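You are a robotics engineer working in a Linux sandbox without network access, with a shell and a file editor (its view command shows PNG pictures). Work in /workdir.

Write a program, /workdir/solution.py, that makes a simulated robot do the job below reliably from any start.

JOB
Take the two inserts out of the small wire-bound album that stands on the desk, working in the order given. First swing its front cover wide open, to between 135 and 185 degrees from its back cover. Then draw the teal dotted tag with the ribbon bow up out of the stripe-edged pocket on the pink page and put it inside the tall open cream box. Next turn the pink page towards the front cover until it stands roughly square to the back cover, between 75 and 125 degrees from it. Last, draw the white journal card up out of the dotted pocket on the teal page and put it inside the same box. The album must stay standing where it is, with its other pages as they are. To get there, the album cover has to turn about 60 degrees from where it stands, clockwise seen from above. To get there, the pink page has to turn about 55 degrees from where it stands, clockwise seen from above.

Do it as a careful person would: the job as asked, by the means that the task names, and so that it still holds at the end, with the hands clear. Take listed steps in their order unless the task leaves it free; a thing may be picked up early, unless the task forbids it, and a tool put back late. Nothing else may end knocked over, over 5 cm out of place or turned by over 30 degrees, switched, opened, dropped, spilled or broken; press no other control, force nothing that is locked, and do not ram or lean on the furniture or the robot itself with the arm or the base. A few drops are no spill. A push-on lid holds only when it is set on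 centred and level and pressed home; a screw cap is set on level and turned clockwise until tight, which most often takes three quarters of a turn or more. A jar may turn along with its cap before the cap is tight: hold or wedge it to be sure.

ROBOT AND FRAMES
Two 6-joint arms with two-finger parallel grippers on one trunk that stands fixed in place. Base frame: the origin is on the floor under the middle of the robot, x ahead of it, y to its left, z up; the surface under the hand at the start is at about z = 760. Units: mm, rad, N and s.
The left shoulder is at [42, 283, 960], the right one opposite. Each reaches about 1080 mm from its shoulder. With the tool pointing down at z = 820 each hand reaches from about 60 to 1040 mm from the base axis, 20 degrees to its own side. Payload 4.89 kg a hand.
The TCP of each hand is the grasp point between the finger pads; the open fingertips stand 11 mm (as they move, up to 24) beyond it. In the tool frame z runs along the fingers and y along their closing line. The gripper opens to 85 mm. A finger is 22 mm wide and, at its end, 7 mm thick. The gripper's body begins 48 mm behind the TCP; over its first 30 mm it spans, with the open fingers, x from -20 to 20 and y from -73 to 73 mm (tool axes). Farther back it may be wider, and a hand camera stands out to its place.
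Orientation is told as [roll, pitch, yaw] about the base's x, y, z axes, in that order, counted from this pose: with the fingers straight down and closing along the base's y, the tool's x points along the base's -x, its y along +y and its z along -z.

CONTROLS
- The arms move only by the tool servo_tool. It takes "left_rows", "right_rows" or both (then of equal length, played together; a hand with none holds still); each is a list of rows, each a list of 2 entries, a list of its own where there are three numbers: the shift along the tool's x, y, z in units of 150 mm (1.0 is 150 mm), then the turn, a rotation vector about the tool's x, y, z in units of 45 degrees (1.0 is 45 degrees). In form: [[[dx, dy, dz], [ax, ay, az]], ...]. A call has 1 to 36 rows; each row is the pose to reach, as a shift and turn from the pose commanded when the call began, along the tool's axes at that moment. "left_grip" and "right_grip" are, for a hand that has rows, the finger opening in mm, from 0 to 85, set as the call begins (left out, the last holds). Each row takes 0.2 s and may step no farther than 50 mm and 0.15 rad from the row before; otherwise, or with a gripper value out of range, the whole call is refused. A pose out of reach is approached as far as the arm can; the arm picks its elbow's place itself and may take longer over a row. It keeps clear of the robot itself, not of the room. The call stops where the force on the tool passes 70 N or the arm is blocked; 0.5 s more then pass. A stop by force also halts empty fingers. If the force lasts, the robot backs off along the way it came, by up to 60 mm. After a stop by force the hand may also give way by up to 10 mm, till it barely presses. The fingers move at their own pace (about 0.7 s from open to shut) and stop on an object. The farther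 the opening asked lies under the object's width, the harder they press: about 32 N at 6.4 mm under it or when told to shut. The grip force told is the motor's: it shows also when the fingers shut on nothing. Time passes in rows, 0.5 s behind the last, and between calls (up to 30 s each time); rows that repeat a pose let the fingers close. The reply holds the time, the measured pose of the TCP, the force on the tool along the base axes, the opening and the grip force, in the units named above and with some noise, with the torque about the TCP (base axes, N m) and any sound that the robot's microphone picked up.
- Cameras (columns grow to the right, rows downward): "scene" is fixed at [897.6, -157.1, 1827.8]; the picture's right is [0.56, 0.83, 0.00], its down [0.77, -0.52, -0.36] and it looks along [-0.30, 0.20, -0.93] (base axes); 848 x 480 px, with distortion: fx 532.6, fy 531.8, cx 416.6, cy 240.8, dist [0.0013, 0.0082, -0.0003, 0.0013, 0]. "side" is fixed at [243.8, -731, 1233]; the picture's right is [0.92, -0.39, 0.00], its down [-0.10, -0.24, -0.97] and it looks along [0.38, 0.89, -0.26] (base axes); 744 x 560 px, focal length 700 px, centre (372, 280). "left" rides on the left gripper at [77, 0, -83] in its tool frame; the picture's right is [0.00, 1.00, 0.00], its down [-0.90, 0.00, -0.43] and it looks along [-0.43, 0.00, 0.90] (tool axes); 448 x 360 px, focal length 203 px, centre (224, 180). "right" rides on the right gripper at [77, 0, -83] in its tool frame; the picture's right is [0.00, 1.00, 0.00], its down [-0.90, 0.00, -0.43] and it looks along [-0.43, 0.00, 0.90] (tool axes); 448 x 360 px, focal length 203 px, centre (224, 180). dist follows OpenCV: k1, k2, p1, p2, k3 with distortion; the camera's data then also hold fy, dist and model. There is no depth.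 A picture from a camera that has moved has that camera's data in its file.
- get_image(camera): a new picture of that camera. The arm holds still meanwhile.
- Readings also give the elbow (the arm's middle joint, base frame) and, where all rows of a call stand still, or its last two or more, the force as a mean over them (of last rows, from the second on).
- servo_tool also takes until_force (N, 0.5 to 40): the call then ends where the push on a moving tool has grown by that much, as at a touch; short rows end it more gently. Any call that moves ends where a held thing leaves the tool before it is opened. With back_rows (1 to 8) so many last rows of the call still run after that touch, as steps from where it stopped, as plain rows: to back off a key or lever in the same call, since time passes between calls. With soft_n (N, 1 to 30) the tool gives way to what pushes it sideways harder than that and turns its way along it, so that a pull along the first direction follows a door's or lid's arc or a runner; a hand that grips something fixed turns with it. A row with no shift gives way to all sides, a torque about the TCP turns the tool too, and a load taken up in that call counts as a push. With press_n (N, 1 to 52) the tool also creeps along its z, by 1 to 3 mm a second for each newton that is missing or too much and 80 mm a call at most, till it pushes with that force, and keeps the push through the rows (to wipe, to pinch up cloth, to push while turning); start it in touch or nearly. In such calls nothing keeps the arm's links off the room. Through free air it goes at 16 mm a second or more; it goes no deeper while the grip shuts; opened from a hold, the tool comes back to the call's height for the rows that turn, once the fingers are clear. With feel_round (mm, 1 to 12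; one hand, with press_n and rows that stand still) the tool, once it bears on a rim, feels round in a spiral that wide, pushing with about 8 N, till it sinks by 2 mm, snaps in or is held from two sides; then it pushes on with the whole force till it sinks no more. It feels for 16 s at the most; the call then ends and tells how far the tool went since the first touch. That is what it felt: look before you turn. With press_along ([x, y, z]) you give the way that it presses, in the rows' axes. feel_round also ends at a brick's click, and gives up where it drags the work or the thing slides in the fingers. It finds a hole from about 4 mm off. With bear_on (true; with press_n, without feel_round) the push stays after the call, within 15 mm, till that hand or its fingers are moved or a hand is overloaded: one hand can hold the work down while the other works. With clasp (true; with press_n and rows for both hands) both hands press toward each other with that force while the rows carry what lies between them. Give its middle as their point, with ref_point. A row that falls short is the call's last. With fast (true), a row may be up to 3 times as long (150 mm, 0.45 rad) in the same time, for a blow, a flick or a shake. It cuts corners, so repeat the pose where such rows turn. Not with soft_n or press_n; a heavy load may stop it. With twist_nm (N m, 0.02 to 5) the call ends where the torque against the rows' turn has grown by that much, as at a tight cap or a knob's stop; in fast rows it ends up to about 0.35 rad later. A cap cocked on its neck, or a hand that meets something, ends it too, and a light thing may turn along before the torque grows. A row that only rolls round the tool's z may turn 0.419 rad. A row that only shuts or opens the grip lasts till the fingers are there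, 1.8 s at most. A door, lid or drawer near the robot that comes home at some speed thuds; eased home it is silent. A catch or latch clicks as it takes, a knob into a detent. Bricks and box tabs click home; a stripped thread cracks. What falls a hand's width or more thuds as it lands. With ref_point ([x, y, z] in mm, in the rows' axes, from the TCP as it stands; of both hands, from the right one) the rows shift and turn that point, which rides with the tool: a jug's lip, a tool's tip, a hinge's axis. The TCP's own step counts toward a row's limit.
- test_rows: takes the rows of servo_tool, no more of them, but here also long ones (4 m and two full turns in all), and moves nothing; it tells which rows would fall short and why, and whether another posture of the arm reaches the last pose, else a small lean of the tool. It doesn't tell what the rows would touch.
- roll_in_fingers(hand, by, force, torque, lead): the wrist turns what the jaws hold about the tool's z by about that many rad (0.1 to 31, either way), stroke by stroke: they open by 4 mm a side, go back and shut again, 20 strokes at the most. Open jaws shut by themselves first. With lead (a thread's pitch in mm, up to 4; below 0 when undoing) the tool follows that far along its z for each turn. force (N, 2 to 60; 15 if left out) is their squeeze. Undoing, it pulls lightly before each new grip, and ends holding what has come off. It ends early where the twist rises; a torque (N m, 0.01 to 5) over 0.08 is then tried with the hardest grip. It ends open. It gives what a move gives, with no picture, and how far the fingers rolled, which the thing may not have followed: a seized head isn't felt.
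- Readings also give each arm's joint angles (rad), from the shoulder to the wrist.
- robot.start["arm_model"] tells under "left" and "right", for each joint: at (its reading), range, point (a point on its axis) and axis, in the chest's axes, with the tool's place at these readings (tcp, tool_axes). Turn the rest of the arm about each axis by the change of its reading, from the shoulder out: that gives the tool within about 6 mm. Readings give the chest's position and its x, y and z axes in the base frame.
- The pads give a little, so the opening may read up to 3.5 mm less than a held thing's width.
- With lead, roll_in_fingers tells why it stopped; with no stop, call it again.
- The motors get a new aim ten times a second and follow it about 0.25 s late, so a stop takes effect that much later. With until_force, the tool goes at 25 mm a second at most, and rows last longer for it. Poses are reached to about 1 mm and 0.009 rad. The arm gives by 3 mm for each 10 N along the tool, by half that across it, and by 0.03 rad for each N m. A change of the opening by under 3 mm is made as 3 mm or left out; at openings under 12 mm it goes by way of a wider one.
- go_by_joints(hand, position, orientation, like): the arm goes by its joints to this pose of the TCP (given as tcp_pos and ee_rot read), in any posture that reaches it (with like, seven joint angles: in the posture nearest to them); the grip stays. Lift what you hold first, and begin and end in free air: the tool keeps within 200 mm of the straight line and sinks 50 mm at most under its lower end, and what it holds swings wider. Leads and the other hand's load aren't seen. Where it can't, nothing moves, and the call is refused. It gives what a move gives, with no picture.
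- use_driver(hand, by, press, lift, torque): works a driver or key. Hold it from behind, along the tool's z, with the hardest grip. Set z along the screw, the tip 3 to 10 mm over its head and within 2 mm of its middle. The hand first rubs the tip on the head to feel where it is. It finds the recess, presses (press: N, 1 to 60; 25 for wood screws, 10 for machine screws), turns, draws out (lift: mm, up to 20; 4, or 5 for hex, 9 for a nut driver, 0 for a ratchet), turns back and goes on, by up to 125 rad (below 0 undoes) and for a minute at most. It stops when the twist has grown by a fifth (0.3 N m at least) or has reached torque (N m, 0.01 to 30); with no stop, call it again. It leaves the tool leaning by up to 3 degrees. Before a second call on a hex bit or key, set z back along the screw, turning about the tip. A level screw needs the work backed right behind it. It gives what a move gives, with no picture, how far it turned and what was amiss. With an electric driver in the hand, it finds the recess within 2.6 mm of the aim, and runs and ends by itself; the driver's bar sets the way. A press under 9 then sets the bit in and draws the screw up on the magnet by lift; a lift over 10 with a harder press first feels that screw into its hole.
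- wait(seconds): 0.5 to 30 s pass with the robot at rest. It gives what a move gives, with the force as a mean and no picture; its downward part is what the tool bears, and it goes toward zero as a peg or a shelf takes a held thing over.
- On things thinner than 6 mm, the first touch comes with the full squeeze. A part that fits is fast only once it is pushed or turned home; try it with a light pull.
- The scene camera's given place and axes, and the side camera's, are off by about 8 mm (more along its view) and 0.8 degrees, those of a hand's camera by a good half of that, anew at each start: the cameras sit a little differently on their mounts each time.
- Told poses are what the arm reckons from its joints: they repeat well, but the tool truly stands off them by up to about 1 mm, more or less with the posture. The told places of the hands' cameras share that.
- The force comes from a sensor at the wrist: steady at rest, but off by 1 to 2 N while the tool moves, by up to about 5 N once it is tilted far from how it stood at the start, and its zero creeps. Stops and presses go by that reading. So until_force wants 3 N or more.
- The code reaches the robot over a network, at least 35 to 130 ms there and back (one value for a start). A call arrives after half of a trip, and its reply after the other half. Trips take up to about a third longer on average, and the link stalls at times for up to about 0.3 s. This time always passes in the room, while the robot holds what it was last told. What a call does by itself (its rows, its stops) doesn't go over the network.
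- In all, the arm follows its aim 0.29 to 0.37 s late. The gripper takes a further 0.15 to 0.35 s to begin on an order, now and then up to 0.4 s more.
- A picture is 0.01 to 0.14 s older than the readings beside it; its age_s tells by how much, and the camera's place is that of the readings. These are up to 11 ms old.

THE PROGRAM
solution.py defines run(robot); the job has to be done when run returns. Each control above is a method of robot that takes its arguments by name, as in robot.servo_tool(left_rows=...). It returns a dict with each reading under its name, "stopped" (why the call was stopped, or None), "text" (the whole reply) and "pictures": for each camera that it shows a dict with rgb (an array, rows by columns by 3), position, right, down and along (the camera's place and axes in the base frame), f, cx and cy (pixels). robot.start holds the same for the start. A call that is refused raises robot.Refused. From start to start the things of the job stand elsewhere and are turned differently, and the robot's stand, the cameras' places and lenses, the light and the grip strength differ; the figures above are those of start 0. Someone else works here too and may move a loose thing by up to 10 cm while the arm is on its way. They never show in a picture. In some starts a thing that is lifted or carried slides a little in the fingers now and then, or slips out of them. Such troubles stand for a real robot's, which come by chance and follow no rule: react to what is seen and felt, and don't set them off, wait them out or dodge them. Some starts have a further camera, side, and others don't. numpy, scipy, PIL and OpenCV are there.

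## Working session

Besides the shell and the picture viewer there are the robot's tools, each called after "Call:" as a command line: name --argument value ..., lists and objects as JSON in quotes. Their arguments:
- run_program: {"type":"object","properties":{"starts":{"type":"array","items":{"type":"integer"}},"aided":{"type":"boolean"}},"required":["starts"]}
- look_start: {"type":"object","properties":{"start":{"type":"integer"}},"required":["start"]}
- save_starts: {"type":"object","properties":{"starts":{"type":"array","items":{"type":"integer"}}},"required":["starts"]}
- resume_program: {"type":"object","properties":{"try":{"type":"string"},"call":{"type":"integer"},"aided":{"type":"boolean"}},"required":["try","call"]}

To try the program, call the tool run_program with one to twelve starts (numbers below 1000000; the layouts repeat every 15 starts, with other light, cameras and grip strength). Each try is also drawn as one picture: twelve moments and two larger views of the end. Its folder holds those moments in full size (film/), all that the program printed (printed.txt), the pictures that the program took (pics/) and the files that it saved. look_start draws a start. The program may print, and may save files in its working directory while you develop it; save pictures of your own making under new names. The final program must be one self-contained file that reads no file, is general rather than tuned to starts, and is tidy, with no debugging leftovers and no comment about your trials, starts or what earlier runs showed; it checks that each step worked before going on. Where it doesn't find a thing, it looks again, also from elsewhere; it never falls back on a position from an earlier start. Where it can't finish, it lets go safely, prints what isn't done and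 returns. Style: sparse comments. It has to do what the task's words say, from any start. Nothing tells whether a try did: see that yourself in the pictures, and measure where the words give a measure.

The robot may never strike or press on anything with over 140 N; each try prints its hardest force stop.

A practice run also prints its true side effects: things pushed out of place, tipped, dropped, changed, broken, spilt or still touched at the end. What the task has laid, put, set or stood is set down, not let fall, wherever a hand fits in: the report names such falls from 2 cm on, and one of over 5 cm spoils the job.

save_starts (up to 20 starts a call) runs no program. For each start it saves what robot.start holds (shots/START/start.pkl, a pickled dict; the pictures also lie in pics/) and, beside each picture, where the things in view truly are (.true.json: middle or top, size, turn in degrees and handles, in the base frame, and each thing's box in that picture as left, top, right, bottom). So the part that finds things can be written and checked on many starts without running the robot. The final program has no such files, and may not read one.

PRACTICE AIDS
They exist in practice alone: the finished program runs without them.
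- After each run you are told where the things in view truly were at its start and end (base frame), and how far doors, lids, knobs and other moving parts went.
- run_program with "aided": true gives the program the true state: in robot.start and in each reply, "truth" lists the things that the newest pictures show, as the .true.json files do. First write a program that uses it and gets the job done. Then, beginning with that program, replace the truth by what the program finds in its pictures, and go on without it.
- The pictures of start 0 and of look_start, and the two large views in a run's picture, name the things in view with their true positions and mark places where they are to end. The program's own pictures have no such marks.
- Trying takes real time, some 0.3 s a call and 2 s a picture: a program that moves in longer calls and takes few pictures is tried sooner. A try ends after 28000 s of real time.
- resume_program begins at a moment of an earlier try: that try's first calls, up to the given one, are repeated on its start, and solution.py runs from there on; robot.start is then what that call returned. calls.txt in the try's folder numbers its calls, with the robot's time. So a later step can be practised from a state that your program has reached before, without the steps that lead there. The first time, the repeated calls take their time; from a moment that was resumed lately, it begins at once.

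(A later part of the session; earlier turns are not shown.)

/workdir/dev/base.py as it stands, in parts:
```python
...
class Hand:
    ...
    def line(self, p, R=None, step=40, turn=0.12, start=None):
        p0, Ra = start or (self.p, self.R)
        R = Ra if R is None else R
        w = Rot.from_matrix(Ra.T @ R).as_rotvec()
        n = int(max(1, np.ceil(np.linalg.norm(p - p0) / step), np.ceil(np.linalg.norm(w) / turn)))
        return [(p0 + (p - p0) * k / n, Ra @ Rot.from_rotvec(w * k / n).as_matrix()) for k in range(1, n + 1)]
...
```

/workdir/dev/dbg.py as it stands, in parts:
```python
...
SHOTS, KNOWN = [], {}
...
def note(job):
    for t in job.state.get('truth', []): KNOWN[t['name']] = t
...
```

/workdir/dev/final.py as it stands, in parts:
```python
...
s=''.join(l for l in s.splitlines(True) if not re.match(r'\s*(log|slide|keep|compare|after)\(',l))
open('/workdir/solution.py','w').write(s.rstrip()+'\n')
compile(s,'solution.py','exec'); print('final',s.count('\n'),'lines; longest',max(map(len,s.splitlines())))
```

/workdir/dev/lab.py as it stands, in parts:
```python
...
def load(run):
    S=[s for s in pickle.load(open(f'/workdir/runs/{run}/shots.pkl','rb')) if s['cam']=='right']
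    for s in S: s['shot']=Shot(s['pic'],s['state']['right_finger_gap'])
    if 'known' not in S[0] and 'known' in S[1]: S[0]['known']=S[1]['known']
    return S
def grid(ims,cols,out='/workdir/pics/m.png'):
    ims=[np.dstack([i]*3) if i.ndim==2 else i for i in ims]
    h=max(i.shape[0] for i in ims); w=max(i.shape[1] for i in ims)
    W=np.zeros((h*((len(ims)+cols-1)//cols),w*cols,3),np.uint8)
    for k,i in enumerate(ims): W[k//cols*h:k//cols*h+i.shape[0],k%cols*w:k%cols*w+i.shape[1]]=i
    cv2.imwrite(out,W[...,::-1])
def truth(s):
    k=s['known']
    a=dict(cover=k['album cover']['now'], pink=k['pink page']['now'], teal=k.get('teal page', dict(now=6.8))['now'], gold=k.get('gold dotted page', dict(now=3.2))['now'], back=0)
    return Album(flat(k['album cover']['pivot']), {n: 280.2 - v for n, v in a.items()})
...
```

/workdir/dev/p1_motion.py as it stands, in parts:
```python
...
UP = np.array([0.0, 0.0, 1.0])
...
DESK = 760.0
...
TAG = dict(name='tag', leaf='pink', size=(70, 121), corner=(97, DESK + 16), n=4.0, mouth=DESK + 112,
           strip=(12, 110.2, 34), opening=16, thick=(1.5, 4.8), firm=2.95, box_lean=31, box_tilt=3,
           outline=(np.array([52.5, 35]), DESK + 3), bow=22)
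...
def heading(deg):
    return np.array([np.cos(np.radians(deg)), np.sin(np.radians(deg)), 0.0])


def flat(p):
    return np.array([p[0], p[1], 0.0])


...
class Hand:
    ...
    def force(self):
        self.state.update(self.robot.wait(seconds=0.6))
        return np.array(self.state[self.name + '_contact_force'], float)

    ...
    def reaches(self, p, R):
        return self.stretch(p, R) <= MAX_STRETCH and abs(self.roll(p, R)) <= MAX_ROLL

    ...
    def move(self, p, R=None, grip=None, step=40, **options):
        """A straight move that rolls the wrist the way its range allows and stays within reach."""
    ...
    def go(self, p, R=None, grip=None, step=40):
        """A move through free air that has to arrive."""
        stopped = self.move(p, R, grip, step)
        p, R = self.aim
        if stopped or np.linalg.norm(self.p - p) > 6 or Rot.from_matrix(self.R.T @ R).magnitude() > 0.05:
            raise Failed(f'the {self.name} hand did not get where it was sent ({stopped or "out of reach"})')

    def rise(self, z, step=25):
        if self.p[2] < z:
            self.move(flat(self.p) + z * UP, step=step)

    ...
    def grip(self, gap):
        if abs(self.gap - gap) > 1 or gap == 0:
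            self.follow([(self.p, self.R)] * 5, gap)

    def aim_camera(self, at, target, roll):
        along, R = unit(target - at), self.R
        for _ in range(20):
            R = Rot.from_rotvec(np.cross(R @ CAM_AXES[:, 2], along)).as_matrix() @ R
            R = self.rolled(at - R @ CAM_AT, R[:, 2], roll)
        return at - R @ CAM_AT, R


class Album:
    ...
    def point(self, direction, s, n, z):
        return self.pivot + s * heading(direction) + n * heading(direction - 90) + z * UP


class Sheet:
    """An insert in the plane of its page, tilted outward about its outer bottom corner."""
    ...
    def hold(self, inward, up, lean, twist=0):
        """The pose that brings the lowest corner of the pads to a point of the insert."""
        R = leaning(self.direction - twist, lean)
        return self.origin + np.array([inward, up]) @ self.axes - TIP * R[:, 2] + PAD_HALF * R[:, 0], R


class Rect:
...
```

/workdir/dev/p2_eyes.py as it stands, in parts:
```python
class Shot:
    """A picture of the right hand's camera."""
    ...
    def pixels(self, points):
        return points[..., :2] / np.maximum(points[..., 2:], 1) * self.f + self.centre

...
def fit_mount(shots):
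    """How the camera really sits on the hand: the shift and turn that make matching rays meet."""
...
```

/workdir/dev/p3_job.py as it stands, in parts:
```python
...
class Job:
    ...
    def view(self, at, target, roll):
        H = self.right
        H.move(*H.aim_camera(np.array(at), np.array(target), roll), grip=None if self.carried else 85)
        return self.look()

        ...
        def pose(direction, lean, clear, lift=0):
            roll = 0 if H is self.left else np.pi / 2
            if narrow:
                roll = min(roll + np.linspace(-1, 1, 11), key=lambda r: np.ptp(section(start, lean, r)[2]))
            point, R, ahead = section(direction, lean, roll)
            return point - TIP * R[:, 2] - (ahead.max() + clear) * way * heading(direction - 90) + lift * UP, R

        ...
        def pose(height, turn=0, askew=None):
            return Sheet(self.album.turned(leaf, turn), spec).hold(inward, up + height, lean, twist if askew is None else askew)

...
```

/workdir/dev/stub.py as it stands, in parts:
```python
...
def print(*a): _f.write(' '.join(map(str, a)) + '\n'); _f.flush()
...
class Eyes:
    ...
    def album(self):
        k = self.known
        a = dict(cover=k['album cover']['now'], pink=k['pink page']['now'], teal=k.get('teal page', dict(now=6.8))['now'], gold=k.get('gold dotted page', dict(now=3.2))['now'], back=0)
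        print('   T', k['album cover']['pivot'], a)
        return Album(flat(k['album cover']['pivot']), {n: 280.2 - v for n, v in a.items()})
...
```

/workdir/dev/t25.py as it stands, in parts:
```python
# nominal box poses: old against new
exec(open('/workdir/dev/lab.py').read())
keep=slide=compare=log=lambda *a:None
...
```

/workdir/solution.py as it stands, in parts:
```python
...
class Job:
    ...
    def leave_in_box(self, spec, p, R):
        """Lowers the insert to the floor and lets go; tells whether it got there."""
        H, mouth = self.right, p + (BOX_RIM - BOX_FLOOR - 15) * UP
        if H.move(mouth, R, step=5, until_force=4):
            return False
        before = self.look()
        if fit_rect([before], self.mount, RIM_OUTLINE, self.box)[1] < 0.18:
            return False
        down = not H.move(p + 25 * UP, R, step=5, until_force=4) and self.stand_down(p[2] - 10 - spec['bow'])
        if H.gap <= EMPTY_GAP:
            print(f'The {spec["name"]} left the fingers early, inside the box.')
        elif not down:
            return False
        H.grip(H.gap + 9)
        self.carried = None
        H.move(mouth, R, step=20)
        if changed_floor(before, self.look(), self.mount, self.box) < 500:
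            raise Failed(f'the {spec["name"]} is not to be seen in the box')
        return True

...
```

```bash
cd /workdir; python - <<'E'
import glob,re,numpy as np
n={'tag':0,'card':0}
for f in sorted(glob.glob('runs/0[23456]*_start*/log.txt')):
    run=f.split('/')[1]
    src=open(f.replace('log.txt','solution.py')).read()
    harness='WHICH' in src
    last={}
    out=[]
    for l in open(f):
        m=re.match(r'\s+slide (tag|card) (\w+) t ([\d.]+) \[(.*?)\] foot ([\d.]+) tilt (\d+) z ([\d.]+) gap ([\d.]+) \[.*?\] ?(.*)',l)
        if not m: continue
        w,st,t,v,foot,tilt,z,gap,why=m.groups(); v=np.array(v.split(),float); t=float(t)
        if st in('lifted','check','propped') and w in last:
            d=v-last[w][1]
            if st=='check' and not (harness and float(gap)==0): n[w]+=1
            if (np.linalg.norm(d)>3.5 or 'left the' in why) and not (harness and st=='check') and last[w][0] not in('check','ledge','raised'):
                out.append(f"{w} {last[w][0]}>{st} dt {t-last[w][2]:.0f} d {d.astype(int)} gap {last[w][3]}>{gap} {why[:7] if why else ''}")
        last[w]=(st,v,t,gap)
    if out: print(run,' | '.join(out))
print(n)
E
```

```text
028_start19 card lifted>check dt 2 d [-4  0  0] gap 1.3>1.3 
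028_start24 tag pinched>lifted dt 2 d [-15   0  20] gap 3.2>0.0 row 6 :
028_start25 card pinched>propped dt 1 d [-18   1  12] gap 1.2>0.0 row 5 : | card pinched>propped dt 5 d [ 4 -1  2] gap 1.2>1.2 
028_start28 tag pinched>lifted dt 5 d [-4  0  6] gap 3.1>2.4  | card pinched>propped dt 2 d [-24   1  16] gap 1.2>0.0 row 7 : | card pinched>propped dt 2 d [-18   0  13] gap 1.2>0.0 row 5 :
028_start29 card pinched>propped dt 3 d [-41   0  26] gap 1.2>0.0 row 13  | card pinched>propped dt 5 d [4 0 1] gap 1.2>1.2 
029_start32 card pinched>propped dt 5 d [4 0 1] gap 1.2>1.2 
029_start35 card pinched>propped dt 5 d [4 0 1] gap 1.2>1.2 
029_start41 tag pinched>lifted dt 5 d [-5  0  4] gap 3.2>2.8 
033_start37 card pinched>propped dt 5 d [ 4 -1  1] gap 1.1>1.1  | card deep>lifted dt 3 d [-33   0  23] gap 1.1>0.0 row 9 :
035_start37 tag pinched>lifted dt 2 d [-17   0  24] gap 3.6>0.0 row 10  | card pinched>propped dt 5 d [4 1 0] gap 1.1>1.1 
035_start53 card pinched>propped dt 5 d [4 1 1] gap 1.2>1.2 
035_start54 card pinched>propped dt 5 d [4 0 1] gap 1.2>1.2 
035_start55 tag pinched>lifted dt 3 d [-30   1  48] gap 3.2>0.0 row 15  | card pinched>propped dt 5 d [-13  -1  -2] gap 1.2>0.0 row 21 
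037_start60 card pinched>propped dt 6 d [4 0 1] gap 1.2>1.2 row 21 
037_start63 card lifted>check dt 2 d [-5  0  1] gap 1.0>1.0 
037_start64 card pinched>propped dt 2 d [-32  -1  26] gap 1.2>0.0 row 10  | card pinched>propped dt 2 d [-20   1   9] gap 1.2>0.0 row 6 : | card pinched>propped dt 5 d [ 3 -1  2] gap 1.2>1.2 
037_start66 card pinched>propped dt 5 d [4 0 1] gap 1.2>1.2 
037_start70 card lifted>check dt 2 d [-4 -1  1] gap 1.2>1.2 
041_start78 card lifted>check dt 2 d [-5  0  0] gap 1.3>1.3 
041_start80 card pinched>propped dt 5 d [4 0 1] gap 1.2>1.2 
041_start81 card pinched>propped dt 5 d [4 0 1] gap 1.1>1.1 
041_start83 card pinched>propped dt 5 d [ 4 -1  2] gap 1.2>1.2 
041_start84 card deep>lifted dt 3 d [-31  -1  24] gap 1.2>0.0 row 8 :
041_start87 card pinched>propped dt 5 d [4 0 1] gap 1.2>1.2  | card deep>lifted dt 4 d [-8  0  2] gap 1.2>1.2 
041_start88 tag lifted>check dt 2 d [-3 -2  0] gap 3.2>3.2  | card pinched>propped dt 5 d [ 2 -1  3] gap 1.2>1.2 row 21 
046_start61 card pinched>propped dt 1 d [-20   0  11] gap 1.2>0.0 row 5 : | card pinched>propped dt 5 d [4 0 1] gap 1.2>1.2  | card deep>lifted dt 5 d [-18   0  11] gap 1.2>1.2  | card lifted>check dt 2 d [-5  0  0] gap 1.2>1.2 
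047_start82 card deep>lifted dt 4 d [-5  0  2] gap 1.2>1.2 
051_start123 tag lifted>check dt 3 d [-61   0 104] gap 3.5>0.0 
051_start128 tag pinched>lifted dt 5 d [-5  1  5] gap 3.3>2.3 
051_start129 tag pinched>lifted dt 4 d [-34   1  47] gap 3.2>0.0 row 16 
051_start133 tag pinched>lifted dt 5 d [-3 -1  3] gap 3.7>3.1 
056_start145 tag pinched>lifted dt 5 d [-5  0  5] gap 3.6>2.9 
057_start142 tag pinched>lifted dt 5 d [-6  2  4] gap 3.2>2.3 
060_start144 tag pinched>lifted dt 2 d [-16   0  22] gap 3.2>0.0 row 10 
064_start150 card pinched>propped dt 5 d [5 0 2] gap 1.2>1.2 
064_start159 tag pinched>lifted dt 5 d [-3 -1  5] gap 3.2>3.2  | card pinched>propped dt 2 d [-23  -1  15] gap 1.2>0.0 row 7 : | card pinched>propped dt 2 d [-28   1  20] gap 1.2>0.0 row 8 : | card pinched>propped dt 5 d [3 0 2] gap 1.2>1.2 
064_start163 tag pinched>lifted dt 5 d [-4 -1  4] gap 3.1>3.1 
065_start61 tag pinched>lifted dt 3 d [-26   0  43] gap 3.6>0.0 row 14  | card pinched>propped dt 2 d [-24   1  20] gap 1.2>0.0 row 8 :
065_start82 card pinched>propped dt 5 d [3 1 2] gap 1.2>1.2  | card lifted>check dt 24 d [-5  0  5] gap 1.2>1.2 
{'tag': 207, 'card': 129}
```

```bash
cd /workdir; cat dev/lab.py; cat > dev/t26.py <<'E'
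exec(open('/workdir/dev/lab.py').read())
import pickle
S=pickle.load(open('/workdir/runs/065_start82/shots.pkl','rb'))
shots=[Shot(s['pic'],s['state']['right_finger_gap']) for s in S]
mount=fit_mount(shots[:9])
A=Album(flat(np.array([876.3,130.])),{})
ims=[]
for i,s in enumerate(S[:16]):
    k=s['known'].get('pink page'); d=280.2-k['now']
    if s['tag'][:6] not in('survey','measur'): continue
    ss,zz=np.meshgrid(np.arange(-10,130,0.25),np.arange(155,0,-0.25))
    P=A.pivot+ss[...,None]*heading(d)+5*heading(d-90)+(zz[...,None]+DESK)*UP
    at,ax=shots[i].pose(mount)
    if (at-A.pivot)@heading(d-90)<45: continue
    im=cv2.remap(shots[i].rgb,shots[i].pixels((P-at)@ax).astype(np.float32),None,cv2.INTER_CUBIC)
    im=np.clip(im*1.6,0,255).astype(np.uint8)
    for v in range(0,130,10): cv2.line(im,(int((v+10)*4),0),(int((v+10)*4),8),(255,255,0)); cv2.putText(im,str(v),(int((v+10)*4)-8,20),0,0.35,(255,255,0))
    for v in range(0,155,10): cv2.line(im,(0,int((155-v)*4)),(8,int((155-v)*4)),(255,255,0)); cv2.putText(im,str(v),(10,int((155-v)*4)+4),0,0.35,(255,255,0))
    print(i,s['tag'],round((at-A.pivot)@heading(d-90)))
    ims.append(((at-A.pivot)@heading(d-90),im))
ims.sort(key=lambda a:-a[0]); grid([a[1] for a in ims[:3]],3)
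E
python dev/t26.py
```

```text
import sys,pickle,time,glob,os
from functools import cached_property
log=lambda *a: None
exec(open('/workdir/dev/p1_motion.py').read()); exec(open('/workdir/dev/p2_eyes.py').read())
np.set_printoptions(suppress=True,linewidth=200,precision=2)
def load(run):
    S=[s for s in pickle.load(open(f'/workdir/runs/{run}/shots.pkl','rb')) if s['cam']=='right']
    for s in S: s['shot']=Shot(s['pic'],s['state']['right_finger_gap'])
    if 'known' not in S[0] and 'known' in S[1]: S[0]['known']=S[1]['known']
    return S
def grid(ims,cols,out='/workdir/pics/m.png'):
    ims=[np.dstack([i]*3) if i.ndim==2 else i for i in ims]
    h=max(i.shape[0] for i in ims); w=max(i.shape[1] for i in ims)
    W=np.zeros((h*((len(ims)+cols-1)//cols),w*cols,3),np.uint8)
    for k,i in enumerate(ims): W[k//cols*h:k//cols*h+i.shape[0],k%cols*w:k%cols*w+i.shape[1]]=i
    cv2.imwrite(out,W[...,::-1])
def truth(s):
    k=s['known']
    a=dict(cover=k['album cover']['now'], pink=k['pink page']['now'], teal=k.get('teal page', dict(now=6.8))['now'], gold=k.get('gold dotted page', dict(now=3.2))['now'], back=0)
    return Album(flat(k['album cover']['pivot']), {n: 280.2 - v for n, v in a.items()})
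RUNS=['026_start14','026_start4','026_start6','020_start9','020_start3','019_start8','019_start10']
0 survey0 258
1 survey1 73
2 survey2 154
3 survey3 52
5 survey5 97
7 survey7 90
9 measure_album9 109
12 measure_album12 111
15 measure_box15 123
```

View /workdir/pics/m.png

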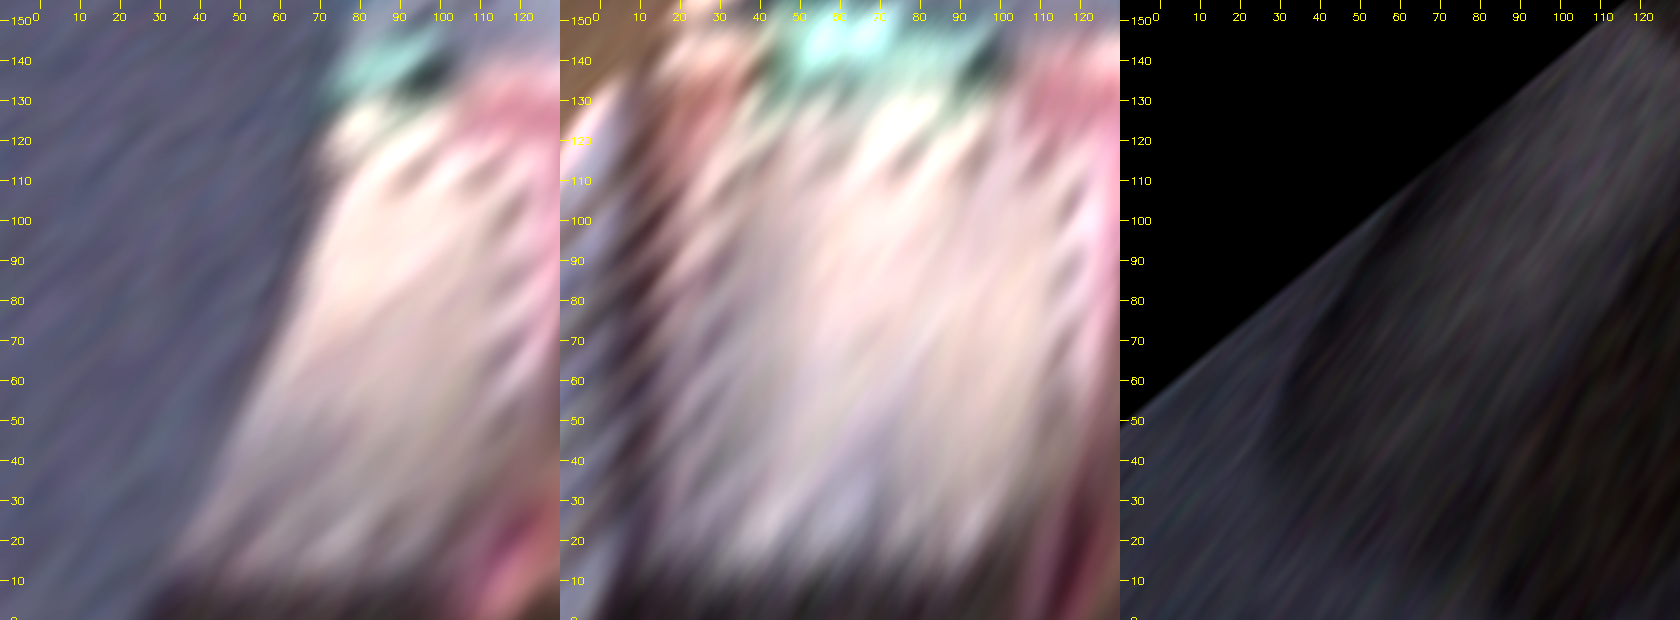

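```bash
cd /workdir; sed -n 38,54p runs/065_start82/calls.txt | paste - - - - - -; ls runs/*/ | grep -c shots; cat > dev/resume.py <<'E'

def resumed(robot):
    J = Job(robot); J.state.update(robot.get_image(camera='scene')); note(J)
    k = KNOWN
    a = dict(back=0, cover=k['album cover']['now'], pink=k['pink page']['now'], teal=6.5, gold=2.9)
    J.album = Album(flat(k['album cover']['pivot']), {n: 280.5 - v for n, v in a.items()})
    J.box = Rect(flat(k['photo box']['centre']), k['photo box']['yaw']); J.mount = np.zeros(6); J.steadied = True
    return J
def face(J, name, n=190, z=250):
    d = J.album.headings['pink']; H = J.right
    at = J.album.point(d, 110, n, DESK + z); tgt = J.album.point(d, 62, 0, DESK + 105)
    H.rise(DESK + 300)
    s = J.view(at, tgt, min(np.arange(-2.8, 2.8, 0.1), key=lambda r: -H.aim_camera(at, tgt, r)[0][2] + 1000 * (not H.reaches(*H.aim_camera(at, tgt, r)))))
    ss, zz = np.meshgrid(np.arange(-10, 170, 0.25), np.arange(215, 0, -0.25))
    P = J.album.pivot + ss[..., None] * heading(d) + 5 * heading(d - 90) + (zz[..., None] + DESK) * UP
    at, ax = s.pose(J.mount)
    im = cv2.remap(s.rgb, s.pixels((P - at) @ ax).astype(np.float32), None, cv2.INTER_CUBIC)
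    for v in range(0, 170, 10): cv2.line(im, (int((v + 10) * 4), 0), (int((v + 10) * 4), 8), (255, 255, 0)); cv2.putText(im, str(v), (int((v + 10) * 4) - 8, 20), 0, 0.35, (255, 255, 0))
    for v in range(0, 215, 10): cv2.line(im, (0, int((215 - v) * 4)), (8, int((215 - v) * 4)), (255, 255, 0)); cv2.putText(im, str(v), (10, int((215 - v) * 4) + 4), 0, 0.35, (255, 255, 0))
    cv2.imwrite(name, np.hstack([im, cv2.resize(s.rgb, (1070, 860))])[..., ::-1])
E
cat > /tmp/tail.py <<'E'
def run(robot):
    J = resumed(robot)
    face(J, 'face0.png')
E
cat dev/p1_motion.py dev/p2_eyes.py dev/p3_job.py dev/dbg.py dev/resume.py /tmp/tail.py > solution.py; sed -n 36,50p runs/066_start211/calls.txt | paste - - - - - -
```

```text
38 64.5 s servo_tool	39 64.6 s get_image	40 66.8 s servo_tool	41 66.9 s get_image	42 68.2 s servo_tool	43 68.2 s get_image
44 70.8 s servo_tool	45 71.9 s servo_tool	46 73.8 s servo_tool	47 76.1 s servo_tool	48 77.3 s wait	49 79.6 s servo_tool
50 80.7 s wait	51 85.5 s servo_tool	52 87.2 s servo_tool	53 88.8 s servo_tool	54 93.5 s servo_tool	
116
36 61.9 s servo_tool	37 64.2 s servo_tool	38 65.8 s servo_tool	39 66.0 s get_image	40 67.3 s servo_tool	41 67.5 s get_image
42 69.0 s servo_tool	43 69.2 s get_image	44 71.2 s servo_tool	45 72.4 s servo_tool	46 74.5 s servo_tool	47 76.9 s servo_tool
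48 78.1 s wait	49 80.5 s servo_tool	50 81.7 s wait			
```

Call:
resume_program --try "066_start211" --call 43 --aided true

```text
start 211: the program ran to its end; ended at 75 s after 4 calls; force stops 0; side effects: album is still touched; album gold is still touched; album teal is still touched; picture: runs/069_start211/film.png
truly, at the start (base frame, mm): album cover middle [826.0, 135.0, 822.0], turned to 100.0 degrees (shut 0.0, open 194.0); dotted tag middle [890.0, 81.0, 840.0], turned -125.0 degrees; photo box middle [504.0, -192.0, 848.0], turned 113.0 degrees; pink page middle [875.0, 56.0, 820.0], turned to 45.0 degrees (shut 0.0, open 186.0); journal card middle [937.0, 1.0, 848.0], turned -86.0 degrees
truly, at the end (base frame, mm): album cover middle [864.0, 211.0, 822.0], turned to 149.6 degrees (shut 0.0, open 194.0); dotted tag middle [889.0, 80.0, 840.0], turned -124.0 degrees; photo box middle [504.0, -192.0, 848.0], turned 113.0 degrees; pink page middle [874.0, 55.0, 820.0], turned to 45.0 degrees (shut 0.0, open 186.0); journal card middle [937.0, 1.0, 848.0], turned -86.0 degrees; scrapbook album middle [944.0, 38.0, 822.0], turned -90.0 degrees; gold dotted page middle [945.0, 34.0, 826.0], turned to 3.0 degrees (shut 0.0, open 178.0); teal page middle [936.0, 32.0, 823.0], turned to 6.7 degrees (shut 0.0, open 182.0); scrapbook layout middle [1055.0, -85.0, 913.0], turned -90.0 degrees; purple drawer middle [1221.0, 173.0, 908.0], slid to 0.0 (shut 0.0, open 240.0); lamp button middle [926.0, 393.0, 789.0], slid to -0.0 (shut 0.0, open 4.0); twine drawer middle [1221.0, 11.0, 908.0], slid to 0.0 (shut 0.0, open 240.0); white drawer middle [1221.0, 173.0, 808.0], slid to 0.0 (shut 0.0, open 240.0); yellow drawer middle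 [1221.0, 173.0, 1009.0], slid to 0.0 (shut 0.0, open 240.0); tickets drawer middle [1221.0, 11.0, 808.0], slid to 0.0 (shut 0.0, open 240.0); clips drawer middle [1221.0, 11.0, 1009.0], slid to -0.0 (shut 0.0, open 240.0)
truly, parts that move: album cover turns from 0 (shut) to 194 (open) degrees: 100 at the start, 100 to 149.7 on the way, 149.6 at the end; pink page turns from 0 (shut) to 186 (open) degrees: 45 at the start, 45 to 45.1 on the way, 45 at the end; teal page turns from 0 (shut) to 182 (open) degrees: 6.8 at the start, 6.7 to 6.8 on the way, 6.7 at the end; gold dotted page turns from 0 (shut) to 178 (open) degrees: 3.2 at the start, 3 to 3.2 on the way, 3 at the end; clips drawer slides from 0 (shut) to 240 (open) mm: -0 at the start, -0 to -0 on the way, -0 at the end; gold drawer slides from 0 (shut) to 240 (open) mm: 0 at the start, 0 to 0 on the way, 0 at the end; twine drawer slides from 0 (shut) to 240 (open) mm: 0 at the start, 0 to 0 on the way, 0 at the end; brads drawer slides from 0 (shut) to 240 (open) mm: -0 at the start, -0 to -0 on the way, -0 at the end
```

View /workdir/runs/069_start211/face0.png

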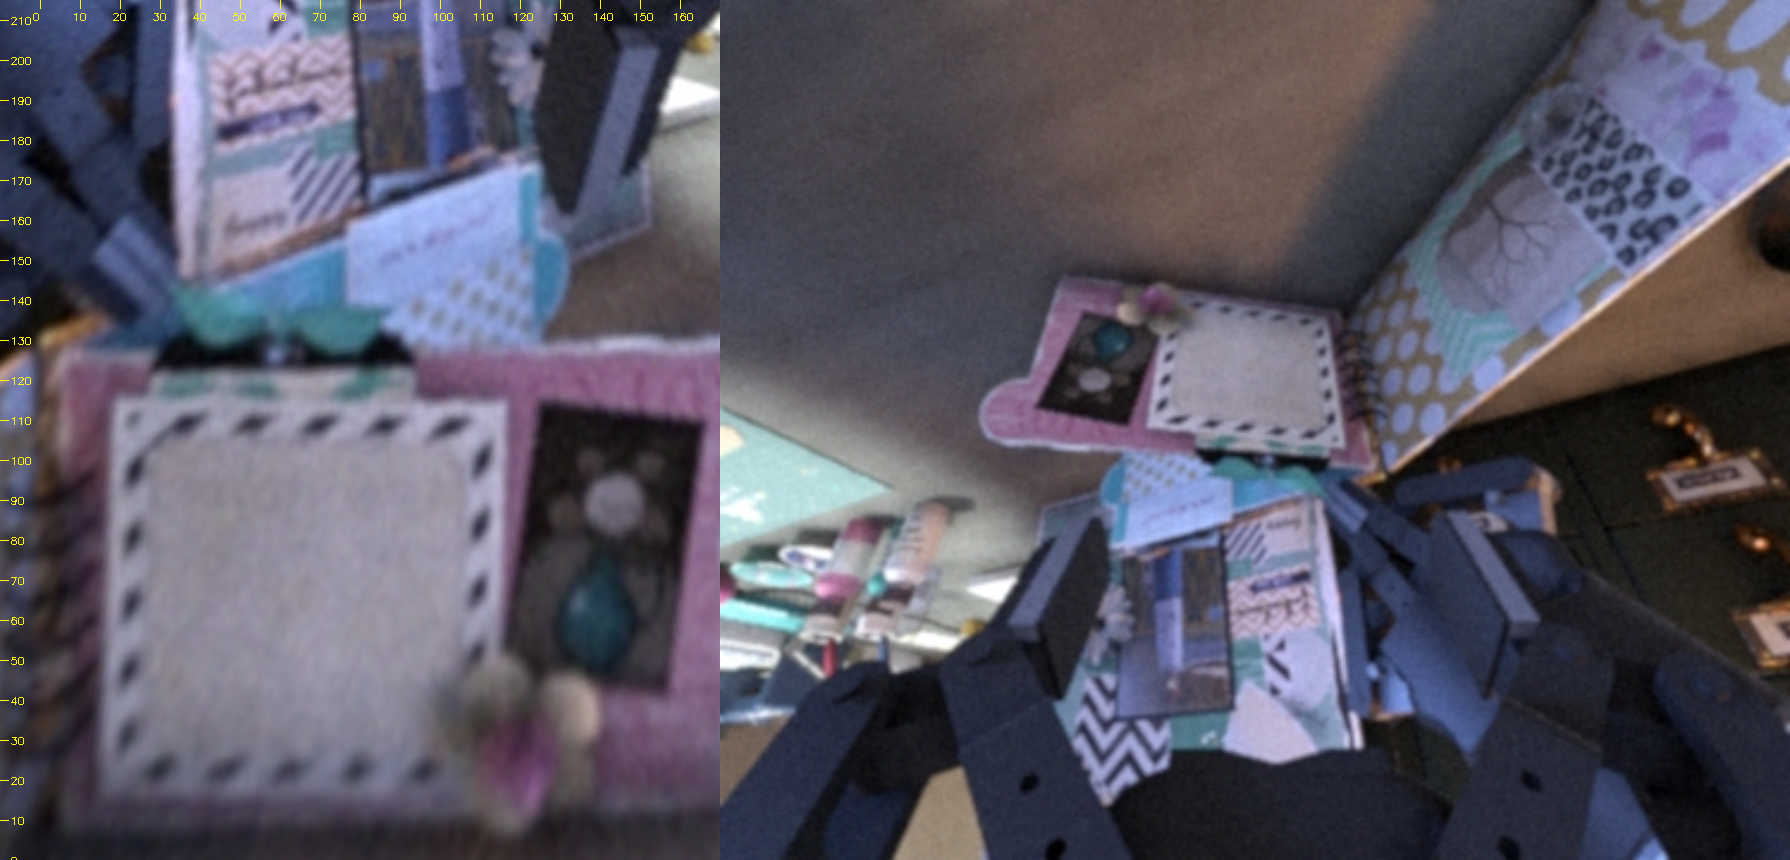

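```bash
cd /workdir; cat > /tmp/tail.py <<'E'
def run(robot):
    J = resumed(robot); H = J.right
    S = Sheet(J.album, TAG)
    H.go(*S.hold(12, 220, 34), grip=16); H.go(*S.hold(12, 150, 34))
    for inward in (12, 19, 26, 33, 40, 47):
        out = []
        for up in (126, 123, 120, 117, 114, 110.5):
            H.grip(16)
            st = H.move(*S.hold(inward, up, 34), step=5, until_force=4)
            H.grip(0)
            f = H.force()
            out.append(f'{H.gap:4.1f}{"!" if st else " "}({f @ heading(S.direction - 90):4.1f})')
        H.grip(16); H.move(*S.hold(inward + 7, 135, 34))
        print(inward, *out)
E
cat dev/p1_motion.py dev/p2_eyes.py dev/p3_job.py dev/dbg.py dev/resume.py /tmp/tail.py > solution.py
```

```text
(no output)
```

Call:
resume_program --try "066_start211" --call 43 --aided true

```text
start 211: the program ran to its end; ended at 318 s after 153 calls; force stops 0; side effects: album is still touched; album gold is still touched; album teal is still touched; picture: runs/070_start211/film.png
truly, at the start (base frame, mm): album cover middle [826.0, 135.0, 822.0], turned to 100.0 degrees (shut 0.0, open 194.0); dotted tag middle [890.0, 81.0, 840.0], turned -125.0 degrees; photo box middle [504.0, -192.0, 848.0], turned 113.0 degrees; pink page middle [875.0, 56.0, 820.0], turned to 45.0 degrees (shut 0.0, open 186.0); journal card middle [937.0, 1.0, 848.0], turned -86.0 degrees
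truly, at the end (base frame, mm): album cover middle [863.0, 210.0, 822.0], turned to 149.0 degrees (shut 0.0, open 194.0); dotted tag middle [888.0, 83.0, 840.0], turned -126.0 degrees; photo box middle [504.0, -192.0, 848.0], turned 113.0 degrees; pink page middle [872.0, 57.0, 820.0], turned to 47.1 degrees (shut 0.0, open 186.0); journal card middle [938.0, 1.0, 848.0], turned -85.0 degrees; scrapbook album middle [944.0, 38.0, 822.0], turned -90.0 degrees; gold dotted page middle [946.0, 34.0, 826.0], turned to 2.6 degrees (shut 0.0, open 178.0); teal page middle [937.0, 32.0, 823.0], turned to 6.2 degrees (shut 0.0, open 182.0); scrapbook layout middle [1055.0, -85.0, 913.0], turned -90.0 degrees; purple drawer middle [1221.0, 173.0, 908.0], slid to 0.0 (shut 0.0, open 240.0); lamp button middle [926.0, 393.0, 789.0], slid to -0.0 (shut 0.0, open 4.0); twine drawer middle [1221.0, 11.0, 908.0], slid to 0.0 (shut 0.0, open 240.0); white drawer middle [1221.0, 173.0, 808.0], slid to 0.0 (shut 0.0, open 240.0); yellow drawer middle [1221.0, 173.0, 1009.0], slid to 0.0 (shut 0.0, open 240.0); tickets drawer middle [1221.0, 11.0, 808.0], slid to 0.0 (shut 0.0, open 240.0); clips drawer middle [1221.0, 11.0, 1009.0], slid to -0.0 (shut 0.0, open 240.0)
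truly, parts that move: album cover turns from 0 (shut) to 194 (open) degrees: 100 at the start, 100 to 149.7 on the way, 149 at the end; pink page turns from 0 (shut) to 186 (open) degrees: 45 at the start, 42.1 to 47.5 on the way, 47.1 at the end; gold dotted page turns from 0 (shut) to 178 (open) degrees: 3 at the start, 2.6 to 3 on the way, 2.6 at the end; teal page turns from 0 (shut) to 182 (open) degrees: 6.7 at the start, 6.2 to 6.7 on the way, 6.2 at the end; purple drawer slides from 0 (shut) to 240 (open) mm: 0 at the start, 0 to 0 on the way, 0 at the end; lamp button slides from 0 (shut) to 4 (open) mm: -0 at the start, -0 to -0 on the way, -0 at the end; twine drawer slides from 0 (shut) to 240 (open) mm: 0 at the start, 0 to 0 on the way, 0 at the end; white drawer slides from 0 (shut) to 240 (open) mm: 0 at the start, 0 to 0 on the way, 0 at the end
12  0.0 (-1.0)  0.0 (-0.7)  2.4 (-1.0)  2.4 (-0.6)  3.2 (-1.3)  3.2 (-0.5)
19  0.0 (-0.5)  0.0 (-0.7)  2.4 (-1.0)  2.4 (-0.8)  3.2 (-0.9)  3.2 (-0.9)
26  0.0 (-0.6)  0.0 (-0.8)  2.4 (-0.9)  2.4 (-0.7)  3.2 (-0.3)  3.6 (-1.9)
33  0.0 (-0.7)  0.0 (-0.6)  2.4 (-0.7)  2.8 (-0.7)  3.2 (-1.1)  3.2 (-1.0)
40  0.0 (-0.7)  0.0 (-0.5)  2.8 (-0.6)  2.4 (-0.6)  3.2 (-1.1)  3.2 (-1.5)
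47  0.0 (-0.4)  1.6 (-0.8)  2.8 (-1.2)  2.4 (-1.0)  3.2 (-1.4)  3.2 (-1.7)
```

```bash
cd /workdir; cp dev/cand_066.py solution.py
```

```text
(no output)
```

```bash
cd /workdir && cmp solution.py dev/cand_066.py && echo same && wc -l solution.py && ls | head -50
```

```text
same
1020 solution.py
__pycache__
dev
pics
runs
shots
solution.py
start0
truth_tab.py
```

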